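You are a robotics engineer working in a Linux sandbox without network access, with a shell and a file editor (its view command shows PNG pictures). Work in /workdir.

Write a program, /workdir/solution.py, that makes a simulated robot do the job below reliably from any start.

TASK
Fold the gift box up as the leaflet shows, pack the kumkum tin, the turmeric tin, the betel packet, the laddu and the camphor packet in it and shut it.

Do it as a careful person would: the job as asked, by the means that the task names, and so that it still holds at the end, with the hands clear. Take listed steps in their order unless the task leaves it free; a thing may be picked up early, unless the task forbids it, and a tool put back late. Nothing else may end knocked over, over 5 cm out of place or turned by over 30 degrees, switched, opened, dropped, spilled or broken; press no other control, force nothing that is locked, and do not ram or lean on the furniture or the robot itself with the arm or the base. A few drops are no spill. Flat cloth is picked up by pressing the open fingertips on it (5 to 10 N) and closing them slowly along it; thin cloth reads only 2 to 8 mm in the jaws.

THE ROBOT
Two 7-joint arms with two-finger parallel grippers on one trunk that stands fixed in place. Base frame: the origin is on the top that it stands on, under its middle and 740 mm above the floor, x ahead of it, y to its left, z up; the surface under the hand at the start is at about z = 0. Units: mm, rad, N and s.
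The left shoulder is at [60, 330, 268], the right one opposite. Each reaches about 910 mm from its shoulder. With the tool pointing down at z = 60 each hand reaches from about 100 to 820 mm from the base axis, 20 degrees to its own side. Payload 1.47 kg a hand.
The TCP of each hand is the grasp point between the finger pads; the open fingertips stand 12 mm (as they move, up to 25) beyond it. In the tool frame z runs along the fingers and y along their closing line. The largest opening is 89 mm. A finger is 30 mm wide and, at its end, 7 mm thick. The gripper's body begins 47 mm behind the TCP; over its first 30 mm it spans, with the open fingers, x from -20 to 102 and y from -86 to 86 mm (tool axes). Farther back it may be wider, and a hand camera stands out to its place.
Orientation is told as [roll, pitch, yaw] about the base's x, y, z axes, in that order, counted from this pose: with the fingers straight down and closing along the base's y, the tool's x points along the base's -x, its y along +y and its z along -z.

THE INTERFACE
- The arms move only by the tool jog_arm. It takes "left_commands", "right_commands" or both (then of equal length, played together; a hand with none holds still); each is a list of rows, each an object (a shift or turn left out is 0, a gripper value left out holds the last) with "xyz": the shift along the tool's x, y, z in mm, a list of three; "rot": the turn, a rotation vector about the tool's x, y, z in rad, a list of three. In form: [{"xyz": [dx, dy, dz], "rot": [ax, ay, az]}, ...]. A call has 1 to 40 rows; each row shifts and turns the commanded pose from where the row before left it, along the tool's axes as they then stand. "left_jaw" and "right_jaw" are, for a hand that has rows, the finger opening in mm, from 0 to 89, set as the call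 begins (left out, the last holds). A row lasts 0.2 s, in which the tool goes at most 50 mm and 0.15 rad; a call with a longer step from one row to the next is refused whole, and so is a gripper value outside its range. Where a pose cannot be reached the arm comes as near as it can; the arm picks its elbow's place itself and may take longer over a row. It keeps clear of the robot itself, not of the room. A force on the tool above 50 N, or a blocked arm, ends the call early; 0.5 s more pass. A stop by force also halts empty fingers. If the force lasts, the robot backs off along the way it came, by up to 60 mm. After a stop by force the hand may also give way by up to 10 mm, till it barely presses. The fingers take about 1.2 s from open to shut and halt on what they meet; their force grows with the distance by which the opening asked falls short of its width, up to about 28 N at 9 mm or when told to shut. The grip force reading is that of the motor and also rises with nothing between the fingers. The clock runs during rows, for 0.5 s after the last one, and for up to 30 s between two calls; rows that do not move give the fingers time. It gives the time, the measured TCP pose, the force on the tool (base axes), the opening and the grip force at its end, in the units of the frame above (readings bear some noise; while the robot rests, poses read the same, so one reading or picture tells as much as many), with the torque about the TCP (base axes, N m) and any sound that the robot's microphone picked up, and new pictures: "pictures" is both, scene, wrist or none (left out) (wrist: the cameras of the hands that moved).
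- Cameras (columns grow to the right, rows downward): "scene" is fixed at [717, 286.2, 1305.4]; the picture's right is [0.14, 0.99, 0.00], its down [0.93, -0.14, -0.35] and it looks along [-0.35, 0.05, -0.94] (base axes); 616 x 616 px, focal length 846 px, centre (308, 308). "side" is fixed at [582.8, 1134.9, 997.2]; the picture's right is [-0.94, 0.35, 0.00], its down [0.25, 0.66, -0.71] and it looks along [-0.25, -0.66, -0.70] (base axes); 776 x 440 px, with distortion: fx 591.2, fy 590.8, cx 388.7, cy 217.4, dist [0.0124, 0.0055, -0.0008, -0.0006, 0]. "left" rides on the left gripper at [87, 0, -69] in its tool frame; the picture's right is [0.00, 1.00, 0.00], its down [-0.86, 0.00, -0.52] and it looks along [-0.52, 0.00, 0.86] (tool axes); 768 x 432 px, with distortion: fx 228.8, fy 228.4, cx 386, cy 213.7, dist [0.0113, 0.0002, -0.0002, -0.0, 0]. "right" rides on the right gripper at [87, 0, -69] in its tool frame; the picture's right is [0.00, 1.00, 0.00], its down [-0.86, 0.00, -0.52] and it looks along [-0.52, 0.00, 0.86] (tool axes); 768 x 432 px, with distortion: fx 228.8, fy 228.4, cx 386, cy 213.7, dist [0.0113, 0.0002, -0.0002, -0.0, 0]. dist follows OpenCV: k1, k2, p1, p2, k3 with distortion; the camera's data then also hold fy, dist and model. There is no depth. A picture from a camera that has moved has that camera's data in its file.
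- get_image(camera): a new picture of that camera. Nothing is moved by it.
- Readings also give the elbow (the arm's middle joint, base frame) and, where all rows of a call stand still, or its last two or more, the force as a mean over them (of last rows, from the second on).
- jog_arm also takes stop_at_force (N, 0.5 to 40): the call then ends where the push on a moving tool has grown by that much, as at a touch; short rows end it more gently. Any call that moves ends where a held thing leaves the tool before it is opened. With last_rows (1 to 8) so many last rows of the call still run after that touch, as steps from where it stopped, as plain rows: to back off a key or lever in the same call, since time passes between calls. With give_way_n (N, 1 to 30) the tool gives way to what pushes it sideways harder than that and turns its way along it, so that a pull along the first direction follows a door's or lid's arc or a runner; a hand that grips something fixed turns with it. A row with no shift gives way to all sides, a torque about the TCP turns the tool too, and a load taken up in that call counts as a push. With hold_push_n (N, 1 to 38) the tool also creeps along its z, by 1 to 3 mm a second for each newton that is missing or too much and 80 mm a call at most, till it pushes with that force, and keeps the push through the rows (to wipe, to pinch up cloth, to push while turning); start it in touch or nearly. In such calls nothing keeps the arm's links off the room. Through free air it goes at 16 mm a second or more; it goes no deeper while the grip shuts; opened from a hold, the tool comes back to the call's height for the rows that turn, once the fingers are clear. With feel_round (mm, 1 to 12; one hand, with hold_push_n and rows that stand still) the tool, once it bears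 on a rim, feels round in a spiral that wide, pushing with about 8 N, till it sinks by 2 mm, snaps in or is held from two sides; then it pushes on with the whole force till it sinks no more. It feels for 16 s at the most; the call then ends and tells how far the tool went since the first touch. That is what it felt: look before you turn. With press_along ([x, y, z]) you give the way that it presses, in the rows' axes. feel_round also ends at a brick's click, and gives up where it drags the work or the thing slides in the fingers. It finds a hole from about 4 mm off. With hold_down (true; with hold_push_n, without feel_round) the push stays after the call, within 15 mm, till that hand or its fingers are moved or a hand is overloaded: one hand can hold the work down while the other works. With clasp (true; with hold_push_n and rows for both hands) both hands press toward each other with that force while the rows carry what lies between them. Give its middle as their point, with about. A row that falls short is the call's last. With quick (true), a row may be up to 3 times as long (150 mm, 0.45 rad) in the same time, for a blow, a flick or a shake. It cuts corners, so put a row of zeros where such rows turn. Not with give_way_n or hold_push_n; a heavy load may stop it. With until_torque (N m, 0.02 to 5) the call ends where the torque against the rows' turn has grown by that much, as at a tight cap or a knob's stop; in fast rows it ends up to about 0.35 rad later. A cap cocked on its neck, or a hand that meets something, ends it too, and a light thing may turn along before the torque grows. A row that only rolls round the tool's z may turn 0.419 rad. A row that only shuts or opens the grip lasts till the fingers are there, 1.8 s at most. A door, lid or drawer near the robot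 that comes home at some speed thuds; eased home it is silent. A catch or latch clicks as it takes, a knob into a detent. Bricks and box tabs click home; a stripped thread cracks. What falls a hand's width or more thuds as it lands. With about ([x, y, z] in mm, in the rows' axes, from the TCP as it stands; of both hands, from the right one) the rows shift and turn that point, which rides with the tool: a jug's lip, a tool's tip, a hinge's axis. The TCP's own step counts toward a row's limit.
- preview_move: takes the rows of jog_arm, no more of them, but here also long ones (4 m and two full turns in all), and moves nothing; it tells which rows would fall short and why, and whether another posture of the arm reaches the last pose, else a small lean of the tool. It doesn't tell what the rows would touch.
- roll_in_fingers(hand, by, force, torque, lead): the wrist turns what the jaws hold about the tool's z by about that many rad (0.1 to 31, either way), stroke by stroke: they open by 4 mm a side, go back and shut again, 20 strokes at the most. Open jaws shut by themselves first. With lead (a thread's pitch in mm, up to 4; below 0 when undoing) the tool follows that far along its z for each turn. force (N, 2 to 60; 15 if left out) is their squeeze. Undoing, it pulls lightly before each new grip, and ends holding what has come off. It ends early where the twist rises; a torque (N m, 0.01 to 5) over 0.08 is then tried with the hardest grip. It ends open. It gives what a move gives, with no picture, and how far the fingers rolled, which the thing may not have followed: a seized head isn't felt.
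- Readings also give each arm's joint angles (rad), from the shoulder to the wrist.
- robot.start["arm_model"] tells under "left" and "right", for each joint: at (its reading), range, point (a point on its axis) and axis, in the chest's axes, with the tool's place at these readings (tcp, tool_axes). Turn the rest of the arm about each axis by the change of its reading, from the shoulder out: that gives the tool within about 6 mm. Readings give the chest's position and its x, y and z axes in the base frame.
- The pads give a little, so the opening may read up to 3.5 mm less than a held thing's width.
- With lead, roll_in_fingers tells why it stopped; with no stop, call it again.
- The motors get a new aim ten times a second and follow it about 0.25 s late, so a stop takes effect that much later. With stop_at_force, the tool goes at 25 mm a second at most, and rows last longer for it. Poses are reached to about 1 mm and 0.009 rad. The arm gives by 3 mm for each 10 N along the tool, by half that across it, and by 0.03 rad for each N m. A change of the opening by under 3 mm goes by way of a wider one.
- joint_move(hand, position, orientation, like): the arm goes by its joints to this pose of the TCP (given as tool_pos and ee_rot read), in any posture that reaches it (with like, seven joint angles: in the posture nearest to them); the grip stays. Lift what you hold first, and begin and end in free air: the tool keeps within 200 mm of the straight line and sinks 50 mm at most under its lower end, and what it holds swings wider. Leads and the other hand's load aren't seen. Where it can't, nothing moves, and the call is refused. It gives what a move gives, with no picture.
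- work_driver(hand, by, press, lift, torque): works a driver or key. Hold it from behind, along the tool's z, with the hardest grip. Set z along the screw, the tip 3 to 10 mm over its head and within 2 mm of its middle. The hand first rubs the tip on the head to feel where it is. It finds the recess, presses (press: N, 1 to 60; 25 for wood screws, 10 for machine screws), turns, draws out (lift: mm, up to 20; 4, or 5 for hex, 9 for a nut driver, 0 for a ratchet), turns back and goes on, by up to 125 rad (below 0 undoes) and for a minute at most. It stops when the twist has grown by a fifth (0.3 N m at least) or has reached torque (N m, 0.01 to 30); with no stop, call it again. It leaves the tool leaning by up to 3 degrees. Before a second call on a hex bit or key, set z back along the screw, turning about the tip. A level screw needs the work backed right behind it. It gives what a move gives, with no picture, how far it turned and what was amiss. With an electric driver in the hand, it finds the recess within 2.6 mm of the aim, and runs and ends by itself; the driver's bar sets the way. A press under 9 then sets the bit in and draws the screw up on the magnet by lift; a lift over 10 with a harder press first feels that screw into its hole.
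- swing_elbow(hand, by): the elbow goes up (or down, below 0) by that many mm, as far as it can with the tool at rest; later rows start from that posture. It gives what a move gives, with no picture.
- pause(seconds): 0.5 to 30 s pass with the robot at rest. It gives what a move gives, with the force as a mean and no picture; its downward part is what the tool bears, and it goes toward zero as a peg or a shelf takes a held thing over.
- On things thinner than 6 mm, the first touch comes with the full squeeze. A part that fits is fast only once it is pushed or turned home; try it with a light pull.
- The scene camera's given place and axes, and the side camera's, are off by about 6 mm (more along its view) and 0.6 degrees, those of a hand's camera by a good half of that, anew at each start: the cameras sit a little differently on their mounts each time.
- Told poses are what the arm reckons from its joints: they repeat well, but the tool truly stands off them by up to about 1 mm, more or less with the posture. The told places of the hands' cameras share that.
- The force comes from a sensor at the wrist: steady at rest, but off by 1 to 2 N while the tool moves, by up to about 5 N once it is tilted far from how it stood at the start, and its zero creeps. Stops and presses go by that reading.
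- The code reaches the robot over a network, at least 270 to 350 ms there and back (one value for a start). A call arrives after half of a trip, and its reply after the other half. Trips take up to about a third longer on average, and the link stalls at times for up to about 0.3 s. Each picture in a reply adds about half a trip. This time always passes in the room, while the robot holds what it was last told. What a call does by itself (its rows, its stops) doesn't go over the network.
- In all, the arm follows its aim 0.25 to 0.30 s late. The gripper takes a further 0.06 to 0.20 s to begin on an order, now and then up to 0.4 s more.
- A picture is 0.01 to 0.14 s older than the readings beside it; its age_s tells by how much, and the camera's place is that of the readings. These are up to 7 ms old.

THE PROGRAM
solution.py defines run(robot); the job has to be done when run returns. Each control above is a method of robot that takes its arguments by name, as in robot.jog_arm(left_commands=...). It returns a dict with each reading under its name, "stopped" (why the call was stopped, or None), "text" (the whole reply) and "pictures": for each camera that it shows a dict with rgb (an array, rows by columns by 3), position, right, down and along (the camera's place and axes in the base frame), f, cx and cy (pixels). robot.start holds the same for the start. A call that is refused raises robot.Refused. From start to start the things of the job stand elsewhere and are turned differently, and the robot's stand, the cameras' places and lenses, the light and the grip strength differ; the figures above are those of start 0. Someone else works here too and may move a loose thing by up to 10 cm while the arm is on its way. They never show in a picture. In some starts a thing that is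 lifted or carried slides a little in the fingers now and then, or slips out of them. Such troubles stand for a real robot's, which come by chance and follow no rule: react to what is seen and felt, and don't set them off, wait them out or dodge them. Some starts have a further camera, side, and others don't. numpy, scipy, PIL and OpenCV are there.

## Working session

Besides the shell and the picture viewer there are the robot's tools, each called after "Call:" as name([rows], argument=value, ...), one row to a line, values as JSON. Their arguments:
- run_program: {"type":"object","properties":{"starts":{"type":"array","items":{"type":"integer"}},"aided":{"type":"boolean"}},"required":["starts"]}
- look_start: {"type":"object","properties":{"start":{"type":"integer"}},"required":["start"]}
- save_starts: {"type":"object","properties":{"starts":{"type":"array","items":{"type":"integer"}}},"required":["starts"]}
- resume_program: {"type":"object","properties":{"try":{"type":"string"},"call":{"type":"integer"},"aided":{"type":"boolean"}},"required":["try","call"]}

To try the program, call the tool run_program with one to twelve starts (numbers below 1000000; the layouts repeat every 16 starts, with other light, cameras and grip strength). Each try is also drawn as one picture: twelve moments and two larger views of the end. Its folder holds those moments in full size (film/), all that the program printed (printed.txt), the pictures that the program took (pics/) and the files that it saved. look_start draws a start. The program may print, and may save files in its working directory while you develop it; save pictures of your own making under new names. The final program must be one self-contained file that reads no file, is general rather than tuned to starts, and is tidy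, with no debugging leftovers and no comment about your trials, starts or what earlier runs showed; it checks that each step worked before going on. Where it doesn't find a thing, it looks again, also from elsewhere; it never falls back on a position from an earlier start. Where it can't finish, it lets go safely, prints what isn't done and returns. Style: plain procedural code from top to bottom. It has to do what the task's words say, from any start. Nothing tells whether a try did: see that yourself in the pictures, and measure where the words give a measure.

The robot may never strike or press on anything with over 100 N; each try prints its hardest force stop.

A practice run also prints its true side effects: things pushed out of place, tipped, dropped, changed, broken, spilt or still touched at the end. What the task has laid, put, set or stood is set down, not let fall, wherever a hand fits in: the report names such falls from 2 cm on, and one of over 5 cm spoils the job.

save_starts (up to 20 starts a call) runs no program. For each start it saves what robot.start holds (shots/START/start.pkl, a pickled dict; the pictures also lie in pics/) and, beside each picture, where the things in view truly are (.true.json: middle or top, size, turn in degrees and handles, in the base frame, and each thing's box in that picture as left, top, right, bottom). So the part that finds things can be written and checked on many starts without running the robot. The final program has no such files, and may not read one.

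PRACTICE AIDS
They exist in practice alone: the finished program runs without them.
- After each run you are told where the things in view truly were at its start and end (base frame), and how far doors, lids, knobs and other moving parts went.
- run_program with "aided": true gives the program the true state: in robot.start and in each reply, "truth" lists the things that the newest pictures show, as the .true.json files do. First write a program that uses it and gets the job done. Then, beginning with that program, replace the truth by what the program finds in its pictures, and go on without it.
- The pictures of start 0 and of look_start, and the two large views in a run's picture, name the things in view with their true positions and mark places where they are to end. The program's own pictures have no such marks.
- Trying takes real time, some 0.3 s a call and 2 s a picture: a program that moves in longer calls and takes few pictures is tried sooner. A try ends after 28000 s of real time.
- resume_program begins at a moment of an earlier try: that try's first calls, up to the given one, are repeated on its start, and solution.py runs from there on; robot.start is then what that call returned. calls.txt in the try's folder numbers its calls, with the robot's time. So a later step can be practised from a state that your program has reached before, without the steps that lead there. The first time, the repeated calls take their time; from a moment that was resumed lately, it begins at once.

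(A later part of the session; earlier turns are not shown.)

```bash
cd /workdir; cat src/a_base.py src/c_arm.py src/d_move.py
```

```text
"""Folds the mailer gift box, packs the five gifts into it and shuts it.

Lengths are in mm and angles in degrees. Poses are 4 x 4 matrices. The box frame has its origin
under the middle of the box floor, with y toward the lid and z up.
"""
from contextlib import suppress
from types import SimpleNamespace

import cv2
import numpy as np
from scipy.sparse import coo_matrix
from scipy.sparse.csgraph import dijkstra
from scipy.spatial.transform import Rotation

HANDS = ("left", "right")
OTHER = {"left": "right", "right": "left"}
X, Y, Z = np.eye(3)

job = SimpleNamespace()  # the robot, its readings and all that has been seen so far


class Stuck(Exception):
    """A step could not be done."""


# ---------------------------------------------------------------- geometry

def sin(angle):
    return np.sin(np.radians(angle))


def cos(angle):
    return np.cos(np.radians(angle))


def wrap(angle):
    return (angle + 180) % 360 - 180


def unit(vector):
    return vector / (np.linalg.norm(vector, axis=-1, keepdims=True) + 1e-9)


def dot(a, b):
    return (a * b).sum(-1)


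def heading(vector):
    return np.degrees(np.arctan2(vector[..., 1], vector[..., 0]))


def shift(vector):
    pose = np.eye(4)
    pose[:3, 3] = vector
    return pose


def turn(axis, angle, point=(0, 0, 0)):
    """The motion that turns by angle about the line through point along axis."""
    pose = np.eye(4)
    pose[:3, :3] = Rotation.from_rotvec(np.radians(angle) * unit(np.array(axis, float))).as_matrix()
    pose[:3, 3] = point - pose[:3, :3] @ point
    return pose


def placed(spots):
    """The poses of things that stand on the table at (x, y, yaw)."""
    spots = np.asarray(spots, float)
    poses = np.tile(np.eye(4), spots.shape[:-1] + (1, 1))
    poses[..., 0, 0] = poses[..., 1, 1] = cos(spots[..., 2])
    poses[..., 1, 0] = sin(spots[..., 2])
    poses[..., 0, 1] = -poses[..., 1, 0]
    poses[..., :2, 3] = spots[..., :2]
    return poses


def carried(poses, points):
    """Points (n x 3) of a thing's own frame, taken to each of its poses."""
    return np.asarray(points, float) @ np.swapaxes(poses[..., :3, :3], -1, -2) + poses[..., None, :3, 3]


def lattice(*ranges):
    return np.stack(np.meshgrid(*ranges, indexing="ij"), -1).reshape(-1, len(ranges)).astype(float)


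def rectangle(x0, x1, y0, y1):
    return [(x0, y0), (x1, y0), (x1, y1), (x0, y1)]


def mirrored(half):
    """The outline that a right half makes with its mirror image."""
    return list(half) + [(-x, y) for x, y in half[::-1]]


def rim(outline, spacing, z=0):
    """Points along an outline, and the direction of the outline at each."""
    corners = np.array([(x, y, z) for x, y in outline], float)
    points, directions = [], []
    for a, b in zip(corners, np.roll(corners, -1, 0)):
        count = int(np.linalg.norm(b - a) / spacing + 0.5)
        points += [a + (b - a) * (k + 0.5) / count for k in range(count)]
        directions += [unit(b - a)] * count
    return np.array(points), np.array(directions)


# ---------------------------------------------------------------- the things

SIDE_X, WALL_Y, WALL_H, CARD = 101.6, 64.0, 51.4, 3.0
LID_Y, FLAP_Y, END_Y, WING_X = 115.0, 233.0, 275.0, 97.0

# Each panel of the blank: its parent, a point of its hinge, the way it points from there, its outline.
PANELS = {
    "floor": (None, None, None, rectangle(-SIDE_X, SIDE_X, -WALL_Y, WALL_Y)),
    "front": ("floor", (0, -WALL_Y), (0, -1), rectangle(-100, 100, -115, -WALL_Y)),
    "top": ("front", (0, -115), (0, -1), rectangle(-99, 99, -122, -115)),
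    "inner": ("top", (0, -122), (0, -1), rectangle(-97, 97, -171, -122)),
    "back": ("floor", (0, WALL_Y), (0, 1), rectangle(-100, 100, WALL_Y, LID_Y)),
    "lid": ("back", (0, LID_Y), (0, 1), rectangle(-WING_X, WING_X, LID_Y, FLAP_Y)),
    "flap": ("lid", (0, FLAP_Y), (0, 1), mirrored([(91, FLAP_Y), (81, END_Y)])),
}
for s in (1, -1):
    PANELS["side", s] = ("floor", (s * SIDE_X, 0), (s, 0), rectangle(s * SIDE_X, s * 153, -61, 61))
    PANELS["wing", s] = ("lid", (s * WING_X, 0), (s, 0), [(s * x, y) for x, y in (
        (WING_X, 118), (115, 128), (130, 146), (140, 170), (140, 209), (WING_X, 226))])
    for t in (1, -1):
        PANELS["ear", s, t] = (("side", s), (0, t * 61), (0, t), [(s * x, t * y) for x, y in (
            (104, 61), (151, 61), (151, 100), (143, 118), (104, 118))])
HINGES = list(PANELS)[1:]
RIMS = {name: rim(panel[3], 10, CARD / 2) for name, panel in PANELS.items()}

BOARD = rectangle(-80, 80, -120, 120)
BOARD_TOP = 9.0
LEAFLET_WIDTH, LEAFLET_DEPTH, LEAFLET_HEIGHT, LEAFLET_TILT = 420.0, 193.0, 265.0, 30.0

# The gifts in the order of packing: size, grip force (N), and the x and the front edge of the place in the box.
GIFTS = {
    "kumkum tin": ((37, 37, 20), 14, (-54, 9)),
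    "turmeric tin": ((37, 37, 20), 14, (54, 9)),
    "betel packet": ((48, 34, 20), 12, (-36, -41)),
    "laddu": ((37, 37, 30), 4, (0, 9)),
    "camphor packet": ((46, 32, 20), 12, (36, -41)),
}


def panel_poses(folds):
    """Where each panel is in the box frame when the hinges stand at these angles."""
    poses = {"floor": np.eye(4)}
    for name in HINGES:
        parent, (x, y), (dx, dy), _ = PANELS[name]
        poses[name] = poses[parent] @ turn((dy, -dx, 0), folds[name], (x, y, CARD / 2))
    return poses


def panel_corners(folds):
    return [carried(pose, [(x, y, CARD / 2) for x, y in PANELS[name][3]])
            for name, pose in panel_poses(folds).items()]


# ---------------------------------------------------------------- the arms and the room

BASE = {"left": np.array([60.0, 330.0, 0.0]), "right": np.array([60.0, -330.0, 0.0])}
SIGN = {"left": 1, "right": -1}
SHOULDER_Z, UPPER_ARM, FOREARM, WRIST_OFFSET, HAND_LENGTH = 268.0, 297.7, 351.2, 76.0, 247.0
UPPER_ARM_BEND, FOREARM_BEND = 10.16, 12.75

# Balls that cover a hand (tool frame) and then its arm, from the wrist to the shoulder.
HAND_BALLS = np.array([(0, 0, 8), (0, 42, -55), (0, -42, -55), (82, 0, -72), (0, 0, -110), (0, 0, -180), (0, 0, -247)])
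RADII = np.array([16, 32, 32, 25, 46, 46, 50, 48, 48, 58, 60, 56, 66])
ELBOW_HOUSING = 80  # how far it stands out to the arm's outer side
TABLE_LENGTH = 1210  # from the brown side table to the wall


def fingertip(opening):
    """How far the fingertips stand beyond the TCP; they swing out as the jaws shut."""
    return np.sqrt(55 ** 2 - (opening / 2 - 8.9) ** 2) - 29.8


def aim(tip, facing, opening=0, lean=0, toward=(0, 0), flank=0):
    """The TCP's pose with the middle of the fingertips at tip and the camera on the facing side.

    The hand leans toward a side. With flank, the point that far to that side of the middle is at tip instead.
    """
    toward, facing = unit(np.array([*toward, 0.0])), np.array([*facing, 0.0])
    along = unit(-cos(lean) * Z - sin(lean) * toward)
    facing = unit(facing - along * (facing @ along))
    pose = shift(tip - fingertip(opening) * along - flank * (cos(lean) * toward - sin(lean) * Z))
    pose[:3, :3] = np.stack([facing, np.cross(along, facing), along], 1)
    return pose


def posture(hand, poses):
    """The elbow-up joint angles for TCP poses, the wrist's distance from the shoulder, and the arm's balls."""
    facing, along = poses[..., :3, 0], poses[..., :3, 2]
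    shoulder = BASE[hand] + SHOULDER_Z * Z
    knuckle = poses[..., :3, 3] - HAND_LENGTH * along - shoulder
    offset = roll_axis = unit(knuckle * (1, 1, 0))
    for _ in range(5):
        offset = unit(offset + unit(roll_axis - dot(roll_axis, along)[..., None] * along))
        wrist = knuckle - WRIST_OFFSET * offset
        outward, span = unit(wrist * (1, 1, 0)), np.linalg.norm(wrist, axis=-1)
        rise = np.arcsin(wrist[..., 2] / span)
        upper = np.degrees(rise + np.arccos(np.clip((UPPER_ARM ** 2 + span ** 2 - FOREARM ** 2) / (2 * UPPER_ARM * span), -1, 1)))
        fore = np.degrees(rise - np.arccos(np.clip((FOREARM ** 2 + span ** 2 - UPPER_ARM ** 2) / (2 * FOREARM * span), -1, 1)))
        roll_axis = outward * cos(fore - FOREARM_BEND)[..., None] + Z * sin(fore - FOREARM_BEND)[..., None]

    def angle(a, b, axis):
        return np.degrees(np.arctan2(dot(np.cross(a, b), axis), dot(a, b)))

    lift = 90 - upper - UPPER_ARM_BEND
    joints = np.stack([
        -SIGN[hand] * heading(outward), lift, 0 * lift, 90 - fore + FOREARM_BEND - lift,
        SIGN[hand] * angle(np.cross(Z, outward), np.cross(offset, along), -roll_axis),
        np.degrees(np.arctan2(dot(roll_axis, offset), dot(roll_axis, along))),
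        SIGN[hand] * angle(offset, facing, -along)], -1)
    elbow = UPPER_ARM * (outward * cos(upper)[..., None] + Z * sin(upper)[..., None])
    housing = elbow + SIGN[hand] * ELBOW_HOUSING * np.cross(Z, outward)
    arm = shoulder + np.stack([wrist, wrist - 170 * roll_axis, housing, elbow, elbow / 2, 0 * elbow], -2)
    return joints, span, np.concatenate([carried(poses, HAND_BALLS), arm], -2)


def note_board(spot):
    job.board, job.board_rim = placed(spot), carried(placed(spot), rim(BOARD, 25)[0])


def map_room(pictures, leaflet, board, box):
    """Notes the obstacles, where the table surely is, and where walls may be.

    The table spans all that stands on it. Walls may run behind the leaflet and along the table's ends,
    but only some way beyond the robot and the things of the job. The side table tells where one of them is.
    """
    note_board(board)
    sheet = rim(rectangle(-LEAFLET_WIDTH / 2, LEAFLET_WIDTH / 2, -LEAFLET_DEPTH / 2, LEAFLET_DEPTH / 2), 25)[0]
    job.leaflet, job.leaflet_rim = placed(leaflet), carried(placed(leaflet), sheet)
    blank = carried(placed(box), rim(rectangle(-90, 90, -140, 240), 25)[0])
    bearings = find_room_bearing(pictures[0], leaflet) + np.array([0, 90, 180, 270])
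    job.room_axes = np.stack([cos(bearings), sin(bearings), 0 * bearings])
    extents = [(np.array(points) @ job.room_axes).max(0) for points in (job.leaflet_rim, job.board_rim, blank, list(BASE.values()))]
    job.table = np.max(np.array(extents) + [[0], [0], [0], [30]], 0)
    job.walls = np.max(np.array(extents) + [[40] * 4, [200] * 4, [200] * 4, [200, 185, 230, 2000]], 0)
    if (seam := find_seam(pictures)) is not None:
        job.table[0], job.walls[0] = max(job.table[0], seam + TABLE_LENGTH - 60), max(job.table[0] + 60, seam + TABLE_LENGTH)


def on_table(points):
    """How far inside the table the outermost of the points lies."""
    return (job.table - points @ job.room_axes).min((-1, -2))


def margins(hand, joints, span, balls):
    """The arm's room in each posture, in mm: to the limits of its joints, to the robot, to the leaflet and to the walls."""
    limits = [640 - span, span - 145, 3 * (172 - np.abs(joints[..., 6])), 3 * (160 - np.abs(joints[..., 4])),
              3 * (joints[..., 5] + 10), 3 * (165 - joints[..., 5]), 3 * (150 - np.abs(joints[..., 0]))]
    own = np.linalg.norm(balls[..., :6, :2] - BASE[hand][:2], axis=-1) - RADII[:6] - 86
    other = np.linalg.norm(balls[..., :2] - BASE[OTHER[hand]][:2], axis=-1) - 75
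    shoulder = np.linalg.norm(balls - BASE[OTHER[hand]] - SHOULDER_Z * Z, axis=-1) - 112
    pole = np.linalg.norm(balls[..., :2], axis=-1) - 62
    u, v, z = np.moveaxis((balls - job.leaflet[:3, 3]) @ job.leaflet[:3, :3], -1, 0)
    ahead = -(v + LEAFLET_DEPTH / 2) * cos(LEAFLET_TILT) + z * sin(LEAFLET_TILT)
    sheet = np.max([np.abs(u) - LEAFLET_WIDTH / 2, ahead, z - LEAFLET_HEIGHT], 0)
    walls = (job.walls - balls @ job.room_axes).min(-1)
    robot = np.minimum(own.min(-1), (np.min([other, shoulder, pole], 0) - RADII).min(-1))
    return np.array([np.min(limits, 0), robot, (sheet - RADII).min(-1), (walls - RADII).min(-1)])


def leeway(hand, poses):
    return margins(hand, *posture(hand, poses)).min(0)


def gap_between(balls, other_balls, skip=0):
    """The least gap between two arms; the first skip balls of the one are not held against those of the other."""
    gaps = np.linalg.norm(balls[..., :, None, :] - other_balls[..., None, :, :], axis=-1) - RADII[:, None] - RADII
    gaps[..., :skip, :skip] = np.inf
    return gaps.min((-1, -2))


# ---------------------------------------------------------------- moving the hands

UPRIGHT = np.diag([-1.0, 1.0, -1.0])
STILL = {"xyz": [0, 0, 0]}
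PARKING_HEIGHT = 330


def note(reply):
    job.readings.update(reply)
    job.clicks += sum(line.count("click") for line in reply["text"].splitlines() if "heard" in line)


def reading(hand, what):
    return np.array(job.readings[f"{hand}_{what}"], float)


def measured(hand):
    pose = shift(reading(hand, "tool_pos"))
    pose[:3, :3] = Rotation.from_euler("xyz", reading(hand, "ee_rot")).as_matrix() @ UPRIGHT
    return pose


def difference(start, end):
    """The shift and the rotation vector (rad) from one pose to another, in the first one's axes."""
    step = np.linalg.inv(start) @ end
    return step[:3, 3], Rotation.from_matrix(step[:3, :3]).as_rotvec()


def subdivided(start, poses, pace):
    """The poses with so many between them that no row is longer than pace."""
    path = [start]
    for end in poses:
        start = path[-1]
        offset, rotation = difference(start, end)
        count = int(max(np.linalg.norm(offset) / pace, np.linalg.norm(rotation) / 0.148)) + 1
        path += [start @ shift(offset * k / count) @ turn(rotation, np.degrees(np.linalg.norm(rotation)) * k / count)
                 for k in range(1, count + 1)]
    return path[1:]


def nearest(path, pose):
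    return np.argmin([np.abs((other - pose)[:3] * (100, 100, 100, 1)).sum() for other in path])


def jog(hand, poses, jaw=None, pace=45, rest=0, holding=False, **options):
    """Moves a hand through poses and lets it rest for some rows. With holding, a slip is a failure."""
    path = subdivided(job.aims[hand], poses, pace)
    path += (path[-1:] or [job.aims[hand]]) * rest
    if jaw is not None:
        options[f"{hand}_jaw"] = float(np.clip(jaw, 0, 89))
    reply = None
    while path:
        part, path = path[:40], path[40:]
        steps = [difference(a, b) for a, b in zip([job.aims[hand]] + part, part)]
        options[f"{hand}_commands"] = [{"xyz": offset.tolist(), "rot": rotation.tolist()} for offset, rotation in steps]
        reply = job.robot.jog_arm(**options)
        note(reply)
        here, stop, force = measured(hand), reply["stopped"], np.linalg.norm(reading(hand, "contact_force"))
        lag, twist = map(np.linalg.norm, difference(here, part[-1]))
        short = "out of reach" in reply["text"] and (lag > 7 + 0.8 * force or twist > 0.2)
        drifted = force < 2 and (lag > 2.5 or twist > 0.03)
        job.aims[hand] = here if stop or short or drifted else part[-1]
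        if not stop and not short:
            continue
        if stop and "as much as was asked" in stop:
            break
        if holding or not stop or "held thing left" not in stop:
            raise Stuck(f"the {hand} hand stopped short: {stop or 'out of reach'}")
        path = subdivided(here, part[nearest(part, here) + 1:] + path, pace)
    return reply


def work(hand, poses, **options):
    """Jogs through poses that are given in the box frame."""
    return jog(hand, [placed(job.spot) @ pose for pose in poses], **options)


def in_box(hand):
    """The hand's measured pose in the box frame."""
    return np.linalg.inv(placed(job.spot)) @ measured(hand)


def aim_in_box(hand):
    return np.linalg.inv(placed(job.spot)) @ job.aims[hand]


def touch_down(hand, depth, force=3):
    """Lowers the hand slowly till it touches something, and tells whether it did."""
    return bool(jog(hand, [shift(-depth * Z) @ job.aims[hand]], pace=1.2, stop_at_force=force)["stopped"])


def raised(pose, height):
    """The pose lifted, if need be, till the whole hand is above this height."""
    lowest = (carried(pose, HAND_BALLS)[:, 2] - RADII[:len(HAND_BALLS)]).min()
    return shift(Z * max(height - lowest, 0)) @ pose


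def rise(hand, jaw=None, height=None):
    """Takes the hand straight up, by default well above the box."""
    jog(hand, [raised(job.aims[hand], height or travel_height())], jaw=jaw)


def travel_height():
    return 60 + max(50, *(panel[:, 2].max() for panel in panel_corners(job.folds)))


def polar(hand, pose):
    """A pose as the arm takes it: the wrist's radius, bearing and height, the hand's tilt, and its roll."""
    along = pose[:3, 2]
    tilt = unit(np.cross(-Z, along)) * np.degrees(np.arccos(min(-along[2], 1)))
    wrist = pose[:3, 3] - HAND_LENGTH * along - BASE[hand]
    roll = heading(turn(tilt, -np.linalg.norm(tilt))[:3, :3] @ pose[:3, 0]) - heading(wrist)
    return np.array([np.hypot(*wrist[:2]), heading(wrist), wrist[2], *tilt[:2], wrap(roll)])


def unpolar(hand, values):
    radius, bearing, height, *tilt, roll = values
    pose = turn((*tilt, 0), np.hypot(*tilt)) @ turn(Z, bearing + roll) @ turn(X, 180)
    return shift(BASE[hand] + (radius * cos(bearing), radius * sin(bearing), height)) @ pose @ shift(HAND_LENGTH * Z)


def sweep(hand, start, end, count=12):
    """The poses that the hand goes through when the arm swings from one pose to another."""
    return np.array([unpolar(hand, values) for values in np.linspace(polar(hand, start), polar(hand, end), count + 1)[1:]])


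def swing(hand, pose):
    """Takes the hand to a pose by the arm's joints, elbow up; where that is refused, by rows."""
    start = job.aims[hand]
    for end in sweep(hand, start, pose, int(abs(polar(hand, pose)[1] - polar(hand, start)[1]) / 75) + 1):
        try:
            reply = job.robot.joint_move(
                hand=hand, position=end[:3, 3].tolist(), like=np.radians(posture(hand, end)[0]).tolist(),
                orientation=Rotation.from_matrix(end[:3, :3] @ UPRIGHT).as_euler("xyz").tolist())
        except job.robot.Refused:
            jog(hand, sweep(hand, job.aims[hand], end))
            continue
        note(reply)
        job.aims[hand] = measured(hand) if reply["stopped"] else end
        if reply["stopped"]:
            raise Stuck(f"the {hand} arm stopped on its way: {reply['stopped']}")


def passage(hand, end, lowest, heed_other=True):
    """The poses to swing by on the way to a pose, going higher or nearer where needed, and all poses passed."""
    start = raised(job.aims[hand], lowest)
    other = posture(OTHER[hand], job.aims[OTHER[hand]])[2]
    best = (-np.inf,)
    for height, radius in ((0, 0), (0, 330), (220, 0), (220, 330), (330, 0), (330, 330), (400, 300)):
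        stops = [start, raised(start, height), raised(end, height), end]
        if radius:
            middle = (polar(hand, stops[1]) + polar(hand, stops[2])) / 2
            stops.insert(2, unpolar(hand, (radius, *middle[1:])))
        stops = [b for a, b in zip(stops, stops[1:]) if not np.allclose(a, b, atol=0.01)]
        path = np.concatenate([[start], *(sweep(hand, a, b) for a, b in zip([start] + stops, stops))])
        joints, span, balls = posture(hand, path)
        room = np.vstack([margins(hand, joints, span, balls), gap_between(balls, other) * heed_other]).T
        run = np.linalg.norm(np.diff(balls, axis=0, prepend=balls[:1]), axis=-1).max(1, keepdims=True).cumsum(0)
        wanted = np.minimum(np.minimum(room[0] + run / 6, room[-1] + (run[-1] - run) / 6), (8, 12, 55, 15, 20 * heed_other))
        lack = np.minimum((room - wanted).min(0) + 3, 0).sum()
        best = max(best, (lack, stops, path), key=lambda option: option[0])
        if lack == 0:
            break
    return best[1:]


def travel(hand, pose, jaw=None):
    """Takes the hand up and over to the place above a pose."""
    if jaw is not None or job.aims[hand][2, 3] < raised(job.aims[hand], travel_height())[2, 3] - 1:
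        rise(hand, jaw)
    for stop in passage(hand, raised(pose, travel_height()), travel_height())[0]:
        swing(hand, stop)


def parking_place(hand, poses):
    """Where a hand is out of the way of the other one at these poses: where it is, unless it is low or near them."""
    roll = np.clip(polar(hand, job.aims[hand])[5], -130, 130)
    places = np.array([job.aims[hand]] + [unpolar(hand, (radius, bearing * SIGN[hand], PARKING_HEIGHT + HAND_LENGTH, 0, 0, roll))
                                          for radius in (250, 330) for bearing in range(-30, 121, 15)])
    gaps = gap_between(posture(hand, places)[2][:, None], posture(OTHER[hand], poses)[2]).min(1)
    if gaps[0] > 70 and places[0, 2, 3] > PARKING_HEIGHT - 40:
        return places[0]
    effort = np.linalg.norm(places[:, :3, 3] - places[0, :3, 3], axis=1)
    merit = 3 * np.minimum(gaps, 160) + 10 * np.minimum(leeway(hand, places), 35) - 0.3 * effort
    return places[1 + merit[1:].argmax()]


def make_room(hand, poses):
    """Parks the other hand clear of where this one is about to go; if this one bars its way, it steps aside first."""
    idle = OTHER[hand]
    for first in (True, False):
        way_in = passage(hand, raised(poses[0], travel_height()), travel_height(), heed_other=False)[1]
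        place = parking_place(idle, np.concatenate([way_in[::2], poses]))
        way_out = passage(idle, place, travel_height())[1]
        gaps = gap_between(posture(idle, way_out)[2], posture(hand, job.aims[hand])[2])
        if not first or gaps.min() > min(gaps[0] - 3, 25):
            break
        travel(hand, parking_place(hand, way_out))
    travel(idle, place)
```

```bash
cd /workdir; cat src/e_plan.py
```

```text
# ---------------------------------------------------------------- where the box can be worked on

BOTH = (1, -1)
CELL = np.array([15, 15, 7.5])
ENOUGH, ROOMY, TOO_TIGHT = 10, 35, -25  # leeways
SETBACK = 12  # the leeway that a way loses each time it fails
REGRIP, CARRY_HEIGHT = 500, 260  # a new grip is worth 500 mm of sliding
POSTS, POST_RADII = np.array([*BASE.values(), (0, 0, 0)]), np.array([65, 65, 55])
OVER_GIFTS = 55  # from this height on, the lid may hang over the board
FLOOR_RESTS = rectangle(-70, 70, -55, 70)


def way(hand, poses, other_poses=None, rests=(), lifts=None, dislike=0, **choices):
    """One way to do a step.

    It has the hand's key poses in the box frame, the other hand's at the same moments, points that need table
    under them, and the area (x0, x1, y0, y1) in which card is lifted.
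    """
    keys = {hand: np.array(poses)}
    if other_poses is not None:
        keys[OTHER[hand]] = np.array(other_poses)
    name = (hand, keys[hand][0].tobytes(), len(poses))
    return SimpleNamespace(hand=hand, keys=keys, rests=[(x, y, 0) for x, y in [*FLOOR_RESTS, *rests]], lifts=lifts,
                           name=name, dislike=dislike + SETBACK * job.setbacks.count(name), **choices)


def way_leeway(choice, spots):
    """The least room that a way has, with the box at each of the spots."""
    boxes = placed(spots)
    least = on_table(carried(boxes, choice.rests)) + 30
    if choice.lifts:
        posts = carried(np.linalg.inv(boxes), POSTS)[..., :2]
        gaps = np.linalg.norm(posts - np.clip(posts, choice.lifts[::2], choice.lifts[1::2]), axis=-1) - POST_RADII
        least = np.minimum(least, 2 * gaps.min(1) + ENOUGH)
    rolls = {hand: np.zeros(len(spots)) for hand in choice.keys}
    paths = {hand: np.array([raised(keys[0], travel_height()), *keys]) for hand, keys in choice.keys.items()}
    for k in range(len(paths[choice.hand])):
        live = np.flatnonzero(least > -60)
        rooms, arms = [least[live]], []
        for hand, keys in paths.items():
            joints, span, balls = posture(hand, boxes[live] @ keys[k])
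            rooms += [*margins(hand, joints, span, balls), above_board(balls) + ENOUGH]
            if k and keys[k, :3, 0] @ keys[k - 1, :3, 0] > 0.25:  # the wrist cannot roll through the end of its range
                rooms.append(np.where(np.abs(joints[:, 6] - rolls[hand][live]) > 180, -60, np.inf))
            rolls[hand][live] = joints[:, 6]
            arms.append(balls)
        if len(arms) == 2:
            rooms.append(gap_between(*arms, skip=len(HAND_BALLS)))
        least[live] = np.min(rooms, 0)
    return least - choice.dislike


def above_board(balls):
    """The gap between an arm and the board with what stands on it."""
    return ((np.abs(carried(np.linalg.inv(job.board), balls)) - (72, 112, 35)).max(-1) - RADII).min(-1)


def best_way(ways):
    """The way that suits the box's spot best, the one nearer to where the hands are if there is room, and its leeway."""
    rooms = np.array([way_leeway(choice, job.spot[None])[0] for choice in ways])
    effort = [np.abs(polar(choice.hand, placed(job.spot) @ choice.keys[choice.hand][0])
                     - polar(choice.hand, job.aims[choice.hand])) @ (1, 5, 1, 1, 1, 1) / 100 + choice.dislike for choice in ways]
    best = np.argmax(np.minimum(rooms, ROOMY) - effort)
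    return ways[best], rooms[best]


def box_gaps(spots):
    """At each spot: the box's gap to what would stop it, to the board, and from its flat parts to the robot's posts."""
    poses = placed(spots)

    def gaps(panels, points):
        mask = np.zeros((500, 500), np.uint8)
        for panel in filter(len, panels):
            cv2.fillPoly(mask, [np.int32(panel[:, :2] / 2 + 250.5)], 1)
        shape = 2 * (cv2.distanceTransform(1 - mask, cv2.DIST_L2, 5) - cv2.distanceTransform(mask, cv2.DIST_L2, 5))
        return sample(shape, (points[:, :2] - poses[:, None, :2, 3]) @ poses[:, :2, :2] / 2 + 250, 300.0)

    panels = panel_corners(job.folds)
    standing = panels[:1] + [panel for panel in panels if panel[:, 2].max() > 15]
    rims = [carried(pose, RIMS[name][0]) for name, pose in panel_poses(job.folds).items()]
    low = [points[points[:, 2] < OVER_GIFTS] for points in rims]
    firm = np.minimum(gaps(panels, job.leaflet_rim).min(1), (gaps(standing, POSTS) - POST_RADII).min(1))
    return firm, gaps(low, job.board_rim).min(1), (gaps(panels, POSTS) - POST_RADII).min(1)


def open_cells(lift, turning):
    """A grid of spots about the box's own: the spots it can pass, their places in the grid, and the box's gaps there."""
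    first, last = np.int32(((40, -850) - job.spot[:2]) / CELL[:2]), np.int32(((820, 850) - job.spot[:2]) / CELL[:2])
    cells = lattice(*[range(min(a, 0), max(b, 0) + 1) for a, b in zip(first, last)], np.arange(360 / CELL[2] if turning else 1))
    spots = job.spot + cells * CELL
    support = on_table(carried(placed(spots), [(x, y, 0) for x, y in FLOOR_RESTS]))
    cells, spots = [values[support >= min(-10, *support[~cells.any(1)] - 1)] for values in (cells, spots)]
    firm, board, posts = box_gaps(spots)
    firm = np.minimum(firm, posts) if lift else firm
    here = ~cells.any(1)
    off_board = board >= min(6, *board[here] - 2)
    keep = (firm >= min(6, *firm[here] - 2)) & (off_board | (lift > 0))
    return spots[keep], np.int32(cells[keep]), off_board[keep], np.minimum(firm, board)[keep], posts[keep]


def plan_move(ways, later, grips, lift):
    """Plans moves to a spot that suits one of the ways and, if it can, the later steps too.

    Gives the first move's grip, the spots that it passes, and the leeway at the end of all moves.
    The graph has a layer of spots for the box at rest and one for each grip.
    """
    spots, cells, off_board, gap, posts = open_cells(lift, grips[0].turns)
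    count, start = len(spots), np.flatnonzero(~cells.any(1))[0]
    cells = cells - cells.min(0) + (1, 1, 0)
    grid = np.full((*(cells.max(0)[:2] + 2), round(360 / CELL[2])), -1)
    grid[tuple(cells.T)] = np.arange(count)
    toll = 1 + np.clip(25 - gap, 0, 25) / 4 + np.clip(10 - posts, 0, 30) / 10
    steps = [(1, 0, 0), (0, 1, 0), (1, 1, 0), (1, -1, 0), (0, 0, 1), (1, 0, 1), (-1, 0, 1), (0, 1, 1), (0, -1, 1)]
    edges = []
    for layer, grip in enumerate(grips, 1):
        pose = grip.keys[grip.hand][-1]
        room = np.min([leeway(grip.hand, shift(Z * z) @ placed(spots) @ pose) for z in {0, lift}], 0)
        usable, cost = np.append(room > 5, False), toll + np.clip(25 - room, 0, 25) / 8
        ends = np.flatnonzero(usable[:-1] & off_board)
        edges.append((ends, layer * count + ends, np.full(len(ends), REGRIP / 2 + 20 * grip.dislike)))
        for step in steps if grip.turns else steps[:4]:
            beside = grid[tuple(((cells + step) % grid.shape).T)]
            pairs = np.flatnonzero(usable[:-1] & usable[beside])
            edges.append((layer * count + pairs, layer * count + beside[pairs], CELL[0] * np.linalg.norm(step) * cost[pairs]))
    tails, heads, lengths = map(np.concatenate, zip(*edges))
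    graph = coo_matrix((lengths, (tails, heads)), ((len(grips) + 1) * count,) * 2).tocsr()
    effort, before = dijkstra(graph, directed=False, indices=start, return_predecessors=True)

    goals = np.argsort(effort[:count])[:np.isfinite(effort[:count]).sum()]
    goals = np.concatenate([goals[:2000], goals[2000::len(goals) // 5000 + 1]])
    room = np.max([way_leeway(choice, spots[goals]) for choice in ways], 0)
    score = effort[goals] + np.maximum(np.array([ENOUGH, ENOUGH + 10, ROOMY]) - room[:, None], 0) @ (120, 60, 15) + 150 * (toll[goals] - 1)
    shortlist = np.argsort(score)[:3000]
    for step in later:
        later_room = np.max([way_leeway(choice, spots[goals[shortlist]]) for choice in step], 0)
        score[shortlist] += 25 * np.clip(ENOUGH + 15 - later_room, 0, 85)
    best = shortlist[score[shortlist].argmin()]
    nodes = [goals[best]]
    while nodes[-1] != start:
        nodes.append(before[nodes[-1]])
    if len(nodes) == 1:
        return None, None, room[best]
    layers, route = np.divmod(nodes[-2::-1], count)
    route = spots[route[:np.argmin(layers)]]
    route[:, 2] = np.unwrap(route[:, 2], period=360)
    route[1:-1] = (route[:-2] + route[1:-1] + route[2:]) / 3
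    return grips[layers[0] - 1], route, room[best]
```

```bash
cd /workdir; cat src/f_look.py src/g_fold.py
```

```text
# ---------------------------------------------------------------- keeping track of things

CERTAIN, SURE, UNSURE = 0.85, 0.72, 0.55  # how far the edges seen agree with the box as fitted


def locate(pictures, doubt):
    """The best fit of the box: where it was, else near there, else anywhere. Hinges in doubt may stand at any listed angle."""
    doubt = {name: angles for name, angles in doubt.items() if name not in job.settled}
    weights = [evidence(picture) for picture in pictures]

    def cover(spot, folds):
        return sum((outlines(picture, spot, folds) * weight).sum() for picture, weight in zip(pictures, weights))

    def fitted(spot, folds):
        folds = dict(folds)
        for name, angles in doubt.items():
            folds[name] = max(angles, key=lambda angle: cover(spot, {**folds, name: angle}) - 4 * abs(angle - job.folds[name]))
        return fit_box(pictures, spot, folds)

    def best():
        return max(fits, key=lambda fit: fit.hits * fit.share, default=None)

    guesses = [job.folds] + [{**job.folds, **{name: angles[int(part * len(angles))] for name, angles in doubt.items()}}
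                             for part in (0.75, 0.24, 0.5) if doubt]
    fits = [] if job.spot is None else [fitted(job.spot, job.folds)]
    for folds in guesses:
        if fits and best().share < CERTAIN:
            fits.append(fitted(search_box(pictures, folds, job.spot), folds))
    if fits and doubt:
        fits.append(fitted(best().spot, best().folds))
    for folds in guesses:
        if not (fits and best().share >= SURE) and (spot := search_box(pictures, folds)) is not None:
            corners = np.concatenate(panel_corners(folds))
            ends = Y * (corners[:, 1].min() + corners[:, 1].max())
            fits += [fitted(spot, folds), fitted(np.append(carried(placed(spot), [ends])[0, :2], spot[2] + 180), folds)]
    return best()


def note_box(fit):
    if fit.share < UNSURE:
        raise Stuck("the box cannot be made out")
    job.spot, job.folds = fit.spot, {**fit.folds, **job.settled}


def look(*hands, doubt={}):
    """Looks at the box from above and from these hands, and notes its spot and its folds."""
    note_box(locate([take(name) for name in ("scene", *hands)], doubt))


def overlook(hand, point):
    """Takes a hand to a high place from which it sees a point, and tells whether there is one."""
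    offset = point - BASE[hand]
    views = np.array([unpolar(hand, (np.clip(np.linalg.norm(offset) - short, 250, 600), heading(offset), 260 + HAND_LENGTH, 0, 0, roll))
                      for short in (0, 80, 160, 240) for roll in (0, 60, -60, 120, -120)])
    view = views[np.minimum(leeway(hand, views), ROOMY).argmax()]
    if leeway(hand, view) < ENOUGH:
        return False
    make_room(hand, [view])
    travel(hand, view)
    return True


def take_stock(doubt):
    """Looks at the box with all cameras, and from other places too as long as it is not clear."""
    fits = []
    for hand in (None, *HANDS):
        if hand is None or overlook(hand, placed(job.spot)[:3, 3]):
            fits.append(locate([take(name) for name in CAMERAS], doubt))
            if fits[-1].share >= SURE:
                break
    note_box(max(fits, key=lambda fit: fit.share))


def box_in_place(hand):
    """Looks at the box from a hand, and tells whether it is still where it was."""
    before = job.spot
    look(hand)
    return np.linalg.norm(job.spot[:2] - before[:2]) < 15 and abs(wrap(job.spot[2] - before[2])) < 5


def settle(folds):
    """Notes hinges as finished; from now on they are taken to stand at these angles."""
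    job.settled.update(folds)
    job.folds.update(folds)


def try_camera(hand):
    """Learns how a hand's camera sits on its mount, by looking at the box with the hand rolled both ways."""
    home, pictures = job.aims[hand], [take(hand)]
    values = polar(hand, home)
    for side in BOTH:
        for roll in (90, 70, 50, 30):
            pose = turn(Z, side * roll, home[:3, 3]) @ home
            if abs(values[5] + side * roll) < 165 and leeway(hand, sweep(hand, home, pose)).min() > ENOUGH:
                swing(hand, pose)
                pictures.append(take(hand))
                break
    swing(hand, home)
    fit = locate([*pictures, take("scene")], {})
    note_box(fit)
    if fit.share >= SURE:
        job.mounts, job.mount_weight = fit.mounts, fit.mount_weight
        job.untried_cameras.remove(hand)


def survey():
    """Finds the leaflet, the board and the blank, looking about with both hands till all three are clear."""
    pictures = [prepared(name, job.robot.start["pictures"][name]) for name in CAMERAS]
    for roll in (0, 110, -110, None):
        (leaflet, leaflet_score), (board, board_score), fit = find_leaflet(pictures), find_board(pictures), locate(pictures, {})
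        if roll is None or (leaflet_score > 1.2 and board_score > 1.2 and fit and fit.share > SURE):
            break
        for hand in sorted(HANDS, key=lambda hand: SIGN[hand] * job.aims[hand][1, 3]):
            with suppress(Stuck):
                rise(hand, height=PARKING_HEIGHT)
                swing(hand, unpolar(hand, (345, -35 * SIGN[hand], PARKING_HEIGHT + HAND_LENGTH, 0, 0, roll * SIGN[hand])))
            pictures.append(take(hand))
        pictures.append(take("scene"))
    if leaflet is None or board is None or fit is None:
        raise Stuck("the leaflet, the board or the box cannot be found")
    job.spot = fit.spot
    map_room(pictures, leaflet, board, job.spot)


# ---------------------------------------------------------------- taking hold of the box and moving it

def on_side(s, y, facing, out, z, opening=CARD, lean=0, flank=0):
    """A pose at side s, so far out from its hinge, the hand leaning over the floor."""
    return aim((s * (SIDE_X + out), y, z), (0, facing), opening, lean, (-s, 0), flank)


def on_front(x, facing, out=-3.5, z=20, opening=10, lean=0, flank=0):
    """A pose at the front wall, so far out from its hinge, the hand leaning over the floor."""
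    return aim((x, -WALL_Y - out, z), (facing, 0), opening, lean, (0, 1), flank)


def pinch(hand, poses, what, least=0.5, most=7, pace=5, rest=3):
    """Shuts the jaws while going through poses, and checks that they hold what they should."""
    work(hand, poses, jaw=0, pace=pace, rest=rest)
    if not least < reading(hand, "grip_width") < most:
        jog(hand, [], rest=3)
    if not least < reading(hand, "grip_width") < most:
        raise Stuck(f"the {hand} hand missed {what}")


def let_go(hand, opening=40):
    jog(hand, [], jaw=opening, rest=2)
    rise(hand)


def pinch_side(hand, s, facing, z=18):
    """Takes a side deep between the fingers, which stands it upright."""
    reach = WALL_H * cos(job.folds["side", s])
    opening, low = max(reach + 30, 42), np.interp(reach, (10, 45), (z, 9))
    work(hand, [raised(on_side(s, 0, facing, reach / 2 + 2, 0), 75)], jaw=opening)
    work(hand, [on_side(s, 0, facing, reach / 2 + 2, low, opening)], pace=30)
    pinch(hand, [on_side(s, 0, facing, 0, low + 1), on_side(s, 0, facing, 0, z)], "a side")
    job.folds["side", s] = max(job.folds["side", s], 50)


def pinch_front(hand, x, facing, out=-3.5, opening=40, z=20):
    """Takes the finished front wall between the fingers, which also draws the box under them."""
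    work(hand, [raised(on_front(x, facing, out), 75)], jaw=opening)
    work(hand, [on_front(x, facing, out, z)], pace=30)
    pinch(hand, [on_front(x, facing, z=z)], "the front wall", 6, 13, pace=3)


def press_down(hand, pose, force, above=75):
    """Sets the fingertips down at a pose and leaves them pressing with about that force."""
    work(hand, [raised(pose, above), shift(5 * Z) @ pose])
    if not touch_down(hand, 13):
        raise Stuck(f"the {hand} hand found nothing to press on")
    for _ in range(6):
        lack = force - reading(hand, "contact_force")[2]
        if lack < 3:
            return
        jog(hand, [shift(-Z * min(6, lack / 2.2)) @ job.aims[hand]], pace=3, rest=1)
    raise Stuck(f"the {hand} hand could not press firmly")


def box_grips():
    """The ways to take hold of the box as it now is; the flat blank can only be drawn along under the fingertips."""
    grips = []
    for hand in HANDS:
        for facing in BOTH:
            grips += [way(hand, [on_side(s, 0, facing, 0, 18)], at="side", s=s, facing=facing, turns=True)
                      for s in BOTH if job.folds["side", s] >= HALF_UP]
            if "front" in job.settled:
                grips.append(way(hand, [on_front(0, facing)], at="front", facing=facing, turns=True))
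    return grips or [way(hand, [aim((x, y, CARD), facing)], dislike=np.hypot(x, y) / 20, at="floor", turns=False)
                     for hand in HANDS for x, y in ((0, 0), (60, 35), (-60, 35), (0, 130)) for facing in ((1, 0), (-1, 0), (0, 1), (0, -1))]


def move_box(grip, route, lift):
    """Takes the box by a grip and slides it along the route, or carries it at a height."""
    hand, z, manner = grip.hand, 29 if job.packed else 18, dict(pace=25, holding=True)
    if grip.at == "side":
        pinch_side(hand, grip.s, grip.facing, z)
    elif grip.at == "front":
        pinch_front(hand, 0, grip.facing, z=z)
    else:
        jog(hand, [], jaw=0, rest=1)
        press_down(hand, grip.keys[hand][0], 15)
        manner = dict(pace=6)
    hold = aim_in_box(hand)
    path = [job.aims[hand], *(shift(lift * Z) @ placed(spot) @ hold for spot in (job.spot, *route[1:])), placed(route[-1]) @ hold]
    try:
        jog(hand, path, **manner)
    except Stuck:
        if lift:
            jog(hand, path[nearest(path, job.aims[hand])::-1], pace=25)
        raise
    job.spot = route[-1]
    let_go(hand, 0 if grip.at == "floor" else 36)
    look(hand)


def approach(choice, onward=()):
    """Brings a way's hand above the box for a close look, and tells whether the box is where it was."""
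    keys, job.way = placed(job.spot) @ choice.keys[choice.hand], choice
    make_room(choice.hand, np.array([*keys, *onward]))
    travel(choice.hand, keys[0])
    if choice.hand in job.untried_cameras:
        try_camera(choice.hand)
    return box_in_place(choice.hand)


def prepare(ways, later=()):
    """Moves the box till one of the ways has room, and gives that way with its hand above the box."""
    for _ in range(10):
        choice, room = best_way(ways)
        grip = None
        if room < ENOUGH:
            grips, lift = box_grips(), 0
            grip, route, reached = plan_move(ways, later, grips, lift)
            if reached < 0 and not job.packed and grips[0].turns:
                carry = plan_move(ways, later, grips, CARRY_HEIGHT)
                if carry[2] > reached + 10:
                    (grip, route, reached), lift = carry, CARRY_HEIGHT
        if grip:
            if approach(grip, shift(lift * Z) @ placed(route) @ grip.keys[grip.hand][0]):
                move_box(grip, route, lift)
        elif room < TOO_TIGHT:
            break
        elif approach(choice):
            return choice
    raise Stuck("there is no room to work on the box")


# ---------------------------------------------------------------- the sides and their ears

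HALF_UP, STANDING = 42, 73  # angles of a side
SIDE_DOUBT = {("side", s): range(0, 97, 6) for s in BOTH}


def astride(s, y, facing, opening, lean=0):
    """An open hand with one fingertip at a side's hinge and the other on the table at its edge, then turned up with the side."""
    return turn(-s * Y, lean, (s * SIDE_X, 0, CARD / 2)) @ on_side(s, y, facing, 26, CARD / 2, opening, -np.degrees(3.4 / opening))


def lift_ways(sides):
    return [way(hand, [astride(s, y, facing, 64), on_side(s, y, facing, 45, 0), astride(s, y, facing, 52, 42),
                       on_side(s, y, facing, 22, 38, 12, 40), on_side(s, y, facing, 0, 110)],
                rests=[(s * 150, y)], lifts=(*sorted((s * 100, s * 153)), -118, 118), dislike=abs(y) / 5, s=s, y=y, facing=facing)
            for hand in HANDS for s in sides for facing in BOTH for y in (0, 25, -25)]


def prise_side(choice):
    """One finger bears down on the hinge and the other grips the side's edge; leaning over, the hand takes the side along."""
    hand, place = choice.hand, (choice.s, choice.y, choice.facing)
    jog(hand, [], jaw=64, rest=1)
    press_down(hand, astride(*place, 64), 19, above=25)
    sink = shift(Z * (aim_in_box(hand) - astride(*place, 64))[2, 3])
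    work(hand, [sink @ astride(*place, 54)], jaw=45, rest=2)
    work(hand, [sink @ astride(*place, 52, lean) for lean in range(2, 43, 2)], rest=8)
    work(hand, [astride(*place, 70, 42), shift(15 * Z) @ astride(*place, 70, 30), shift(40 * Z) @ astride(*place, 70)], jaw=70, pace=8)
    job.folds["side", choice.s] = 15
    look(hand)


def gather_side(choice):
    """Shuts the fingers over a side that is off the table, so that it rises between them; tells whether it did."""
    def over_side(out, z, opening):
        return on_side(choice.s, choice.y, choice.facing, out, z, opening)

    hand, opening = choice.hand, WALL_H + 12
    jog(hand, [], jaw=opening, rest=1)
    press_down(hand, over_side(25, CARD, opening), 11, above=40)
    level = aim_in_box(hand)[2, 3] - over_side(25, 0, opening)[2, 3]
    work(hand, [over_side(28, level + 2, 52)], jaw=0, rest=2)
    work(hand, [over_side(38, 15, 12)], pace=5)
    return 1 < reading(hand, "grip_width") < 30


def lift_side(choice):
    """Works a side off the table and bends it half up."""
    hand, s = choice.hand, choice.s
    before = job.folds["side", s]
    for _ in range(2):
        for _ in range(2):
            if job.folds["side", s] < 9:
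                prise_side(choice)
        if gather_side(choice):
            break
        let_go(hand, 89)
        look(hand)
        job.folds["side", s] = min(job.folds["side", s], 8)
    else:
        raise Stuck("a side would not come off the table")
    gap = reading(hand, "grip_width")
    tips, slope = carried(in_box(hand), [Z * fingertip(gap)])[0], 0.3
    for _ in range(20):
        slope = np.arcsin(np.clip((tips[2] + gap * np.tan(slope) - CARD) / WALL_H, 0, 0.8))
    hinge, hold = (tips[0] + s * (gap / 2 - WALL_H * np.cos(slope)) * (gap > 7), 0, CARD / 2), aim_in_box(hand)
    work(hand, [turn(-s * Y, angle, hinge) @ hold for angle in range(8, 41, 8)], rest=5)
    jog(hand, [], jaw=70, rest=2)
    clear = on_side(s, choice.y, choice.facing, 25, 60, 70)
    work(hand, [clear, raised(clear, travel_height())])
    job.folds["side", s] = 48
    look(hand, doubt=SIDE_DOUBT)
    if job.folds["side", s] < min(before + 15, HALF_UP):
        raise Stuck("a side sank back")


def crease_path(s, facing, z, leans):
    """A hand that holds a side at height z as it leans the side inward."""
    return [turn(-s * Y, lean, (s * SIDE_X, 0, CARD / 2)) @ on_side(s, 0, facing, 0, z) for lean in leans]


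def flatten_path(s, facing, angles):
    """A leaning, slightly open hand as its outer fingertip presses a side down to these angles."""
    return [on_side(s, 0, facing, 39 * cos(angle) + 1.5 * sin(angle), 1.5 + 39 * sin(angle) - 1.5 * cos(angle), 11, 44, -5.5)
            for angle in angles]


def crease_ways(sides):
    return [way(hand, [on_side(s, 0, facing, 20, 10), *crease_path(s, facing, 38, (0, 44)), *flatten_path(s, facing, [162])], s=s, facing=facing)
            for hand in HANDS for s in sides for facing in BOTH]


def crease_side(choice):
    """Bends a side far past upright, so that it springs back to square."""
    hand, s, facing, leans = choice.hand, choice.s, choice.facing, np.linspace(0, 44, 7)
    pinch_side(hand, s, facing)
    work(hand, crease_path(s, facing, 18, leans[:-1]), rest=3, holding=True)
    work(hand, crease_path(s, facing, 18, leans[-3::-1]))
    work(hand, [on_side(s, 0, facing, 4, 18)], jaw=40, rest=2)
    work(hand, [on_side(s, 0, facing, 4, 38, 40)])
    pinch(hand, crease_path(s, facing, 38, [0]), "a side", pace=2)
    work(hand, crease_path(s, facing, 38, leans), holding=True)
    work(hand, flatten_path(s, facing, [134]), jaw=11, rest=2)
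    work(hand, flatten_path(s, facing, np.linspace(134, 162, 6)), rest=15)
    work(hand, [*flatten_path(s, facing, (148, 134)), *crease_path(s, facing, 38, leans[::-1])])
    let_go(hand, 30)
    job.folds.update({("side", s): 82, ("ear", s, 1): -7, ("ear", s, -1): -7})
    look(hand, doubt=SIDE_DOUBT)
    if job.folds["side", s] < STANDING:
        raise Stuck("a side does not stand up")
    settle({("side", s): 83})


def ear_path(s, t, facing, angles):
    hinge = (s * SIDE_X, t * 61, 0)
    return [turn(Z, s * t * angle, hinge) @ on_side(s, t * 97, facing, 0, 27) for angle in angles]


def ear_ways(ears):
    return [way(hand, ear_path(s, t, facing, (0, 30, 60, 90, 125, 155)), s=s, t=t, facing=facing)
            for hand in HANDS for _, s, t in ears for facing in BOTH]


def fold_ear(choice):
    """Rolls an ear in and well past square, bearing down a little so that the box does not spin with it."""
    hand, s, t = choice.hand, choice.s, choice.t
    hinge, start = (s * SIDE_X, t * 61, 0), ear_path(s, t, choice.facing, [0])[0]
    beside = shift(X * s * 12) @ start
    work(hand, [raised(beside, 75)], jaw=70)
    work(hand, [beside], pace=30)
    pinch(hand, [start], "an ear", pace=3)
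    work(hand, [turn(t * X, 2, hinge) @ pose for pose in ear_path(s, t, choice.facing, np.linspace(0, 155, 20))], rest=15, holding=True)
    work(hand, ear_path(s, t, choice.facing, np.linspace(148, 90, 8)))
    let_go(hand, 30)
    box = placed(job.spot) @ turn(Z, s * t * 7, hinge)
    job.spot, job.folds["ear", s, t] = np.array([*box[:2, 3], heading(box[:3, 0])]), 83
    look(hand, doubt={("ear", s, t): (0, 30, 83)})
    if job.folds["ear", s, t] < 60:
        raise Stuck("an ear did not stay in")
    settle({("ear", s, t): 85})
```

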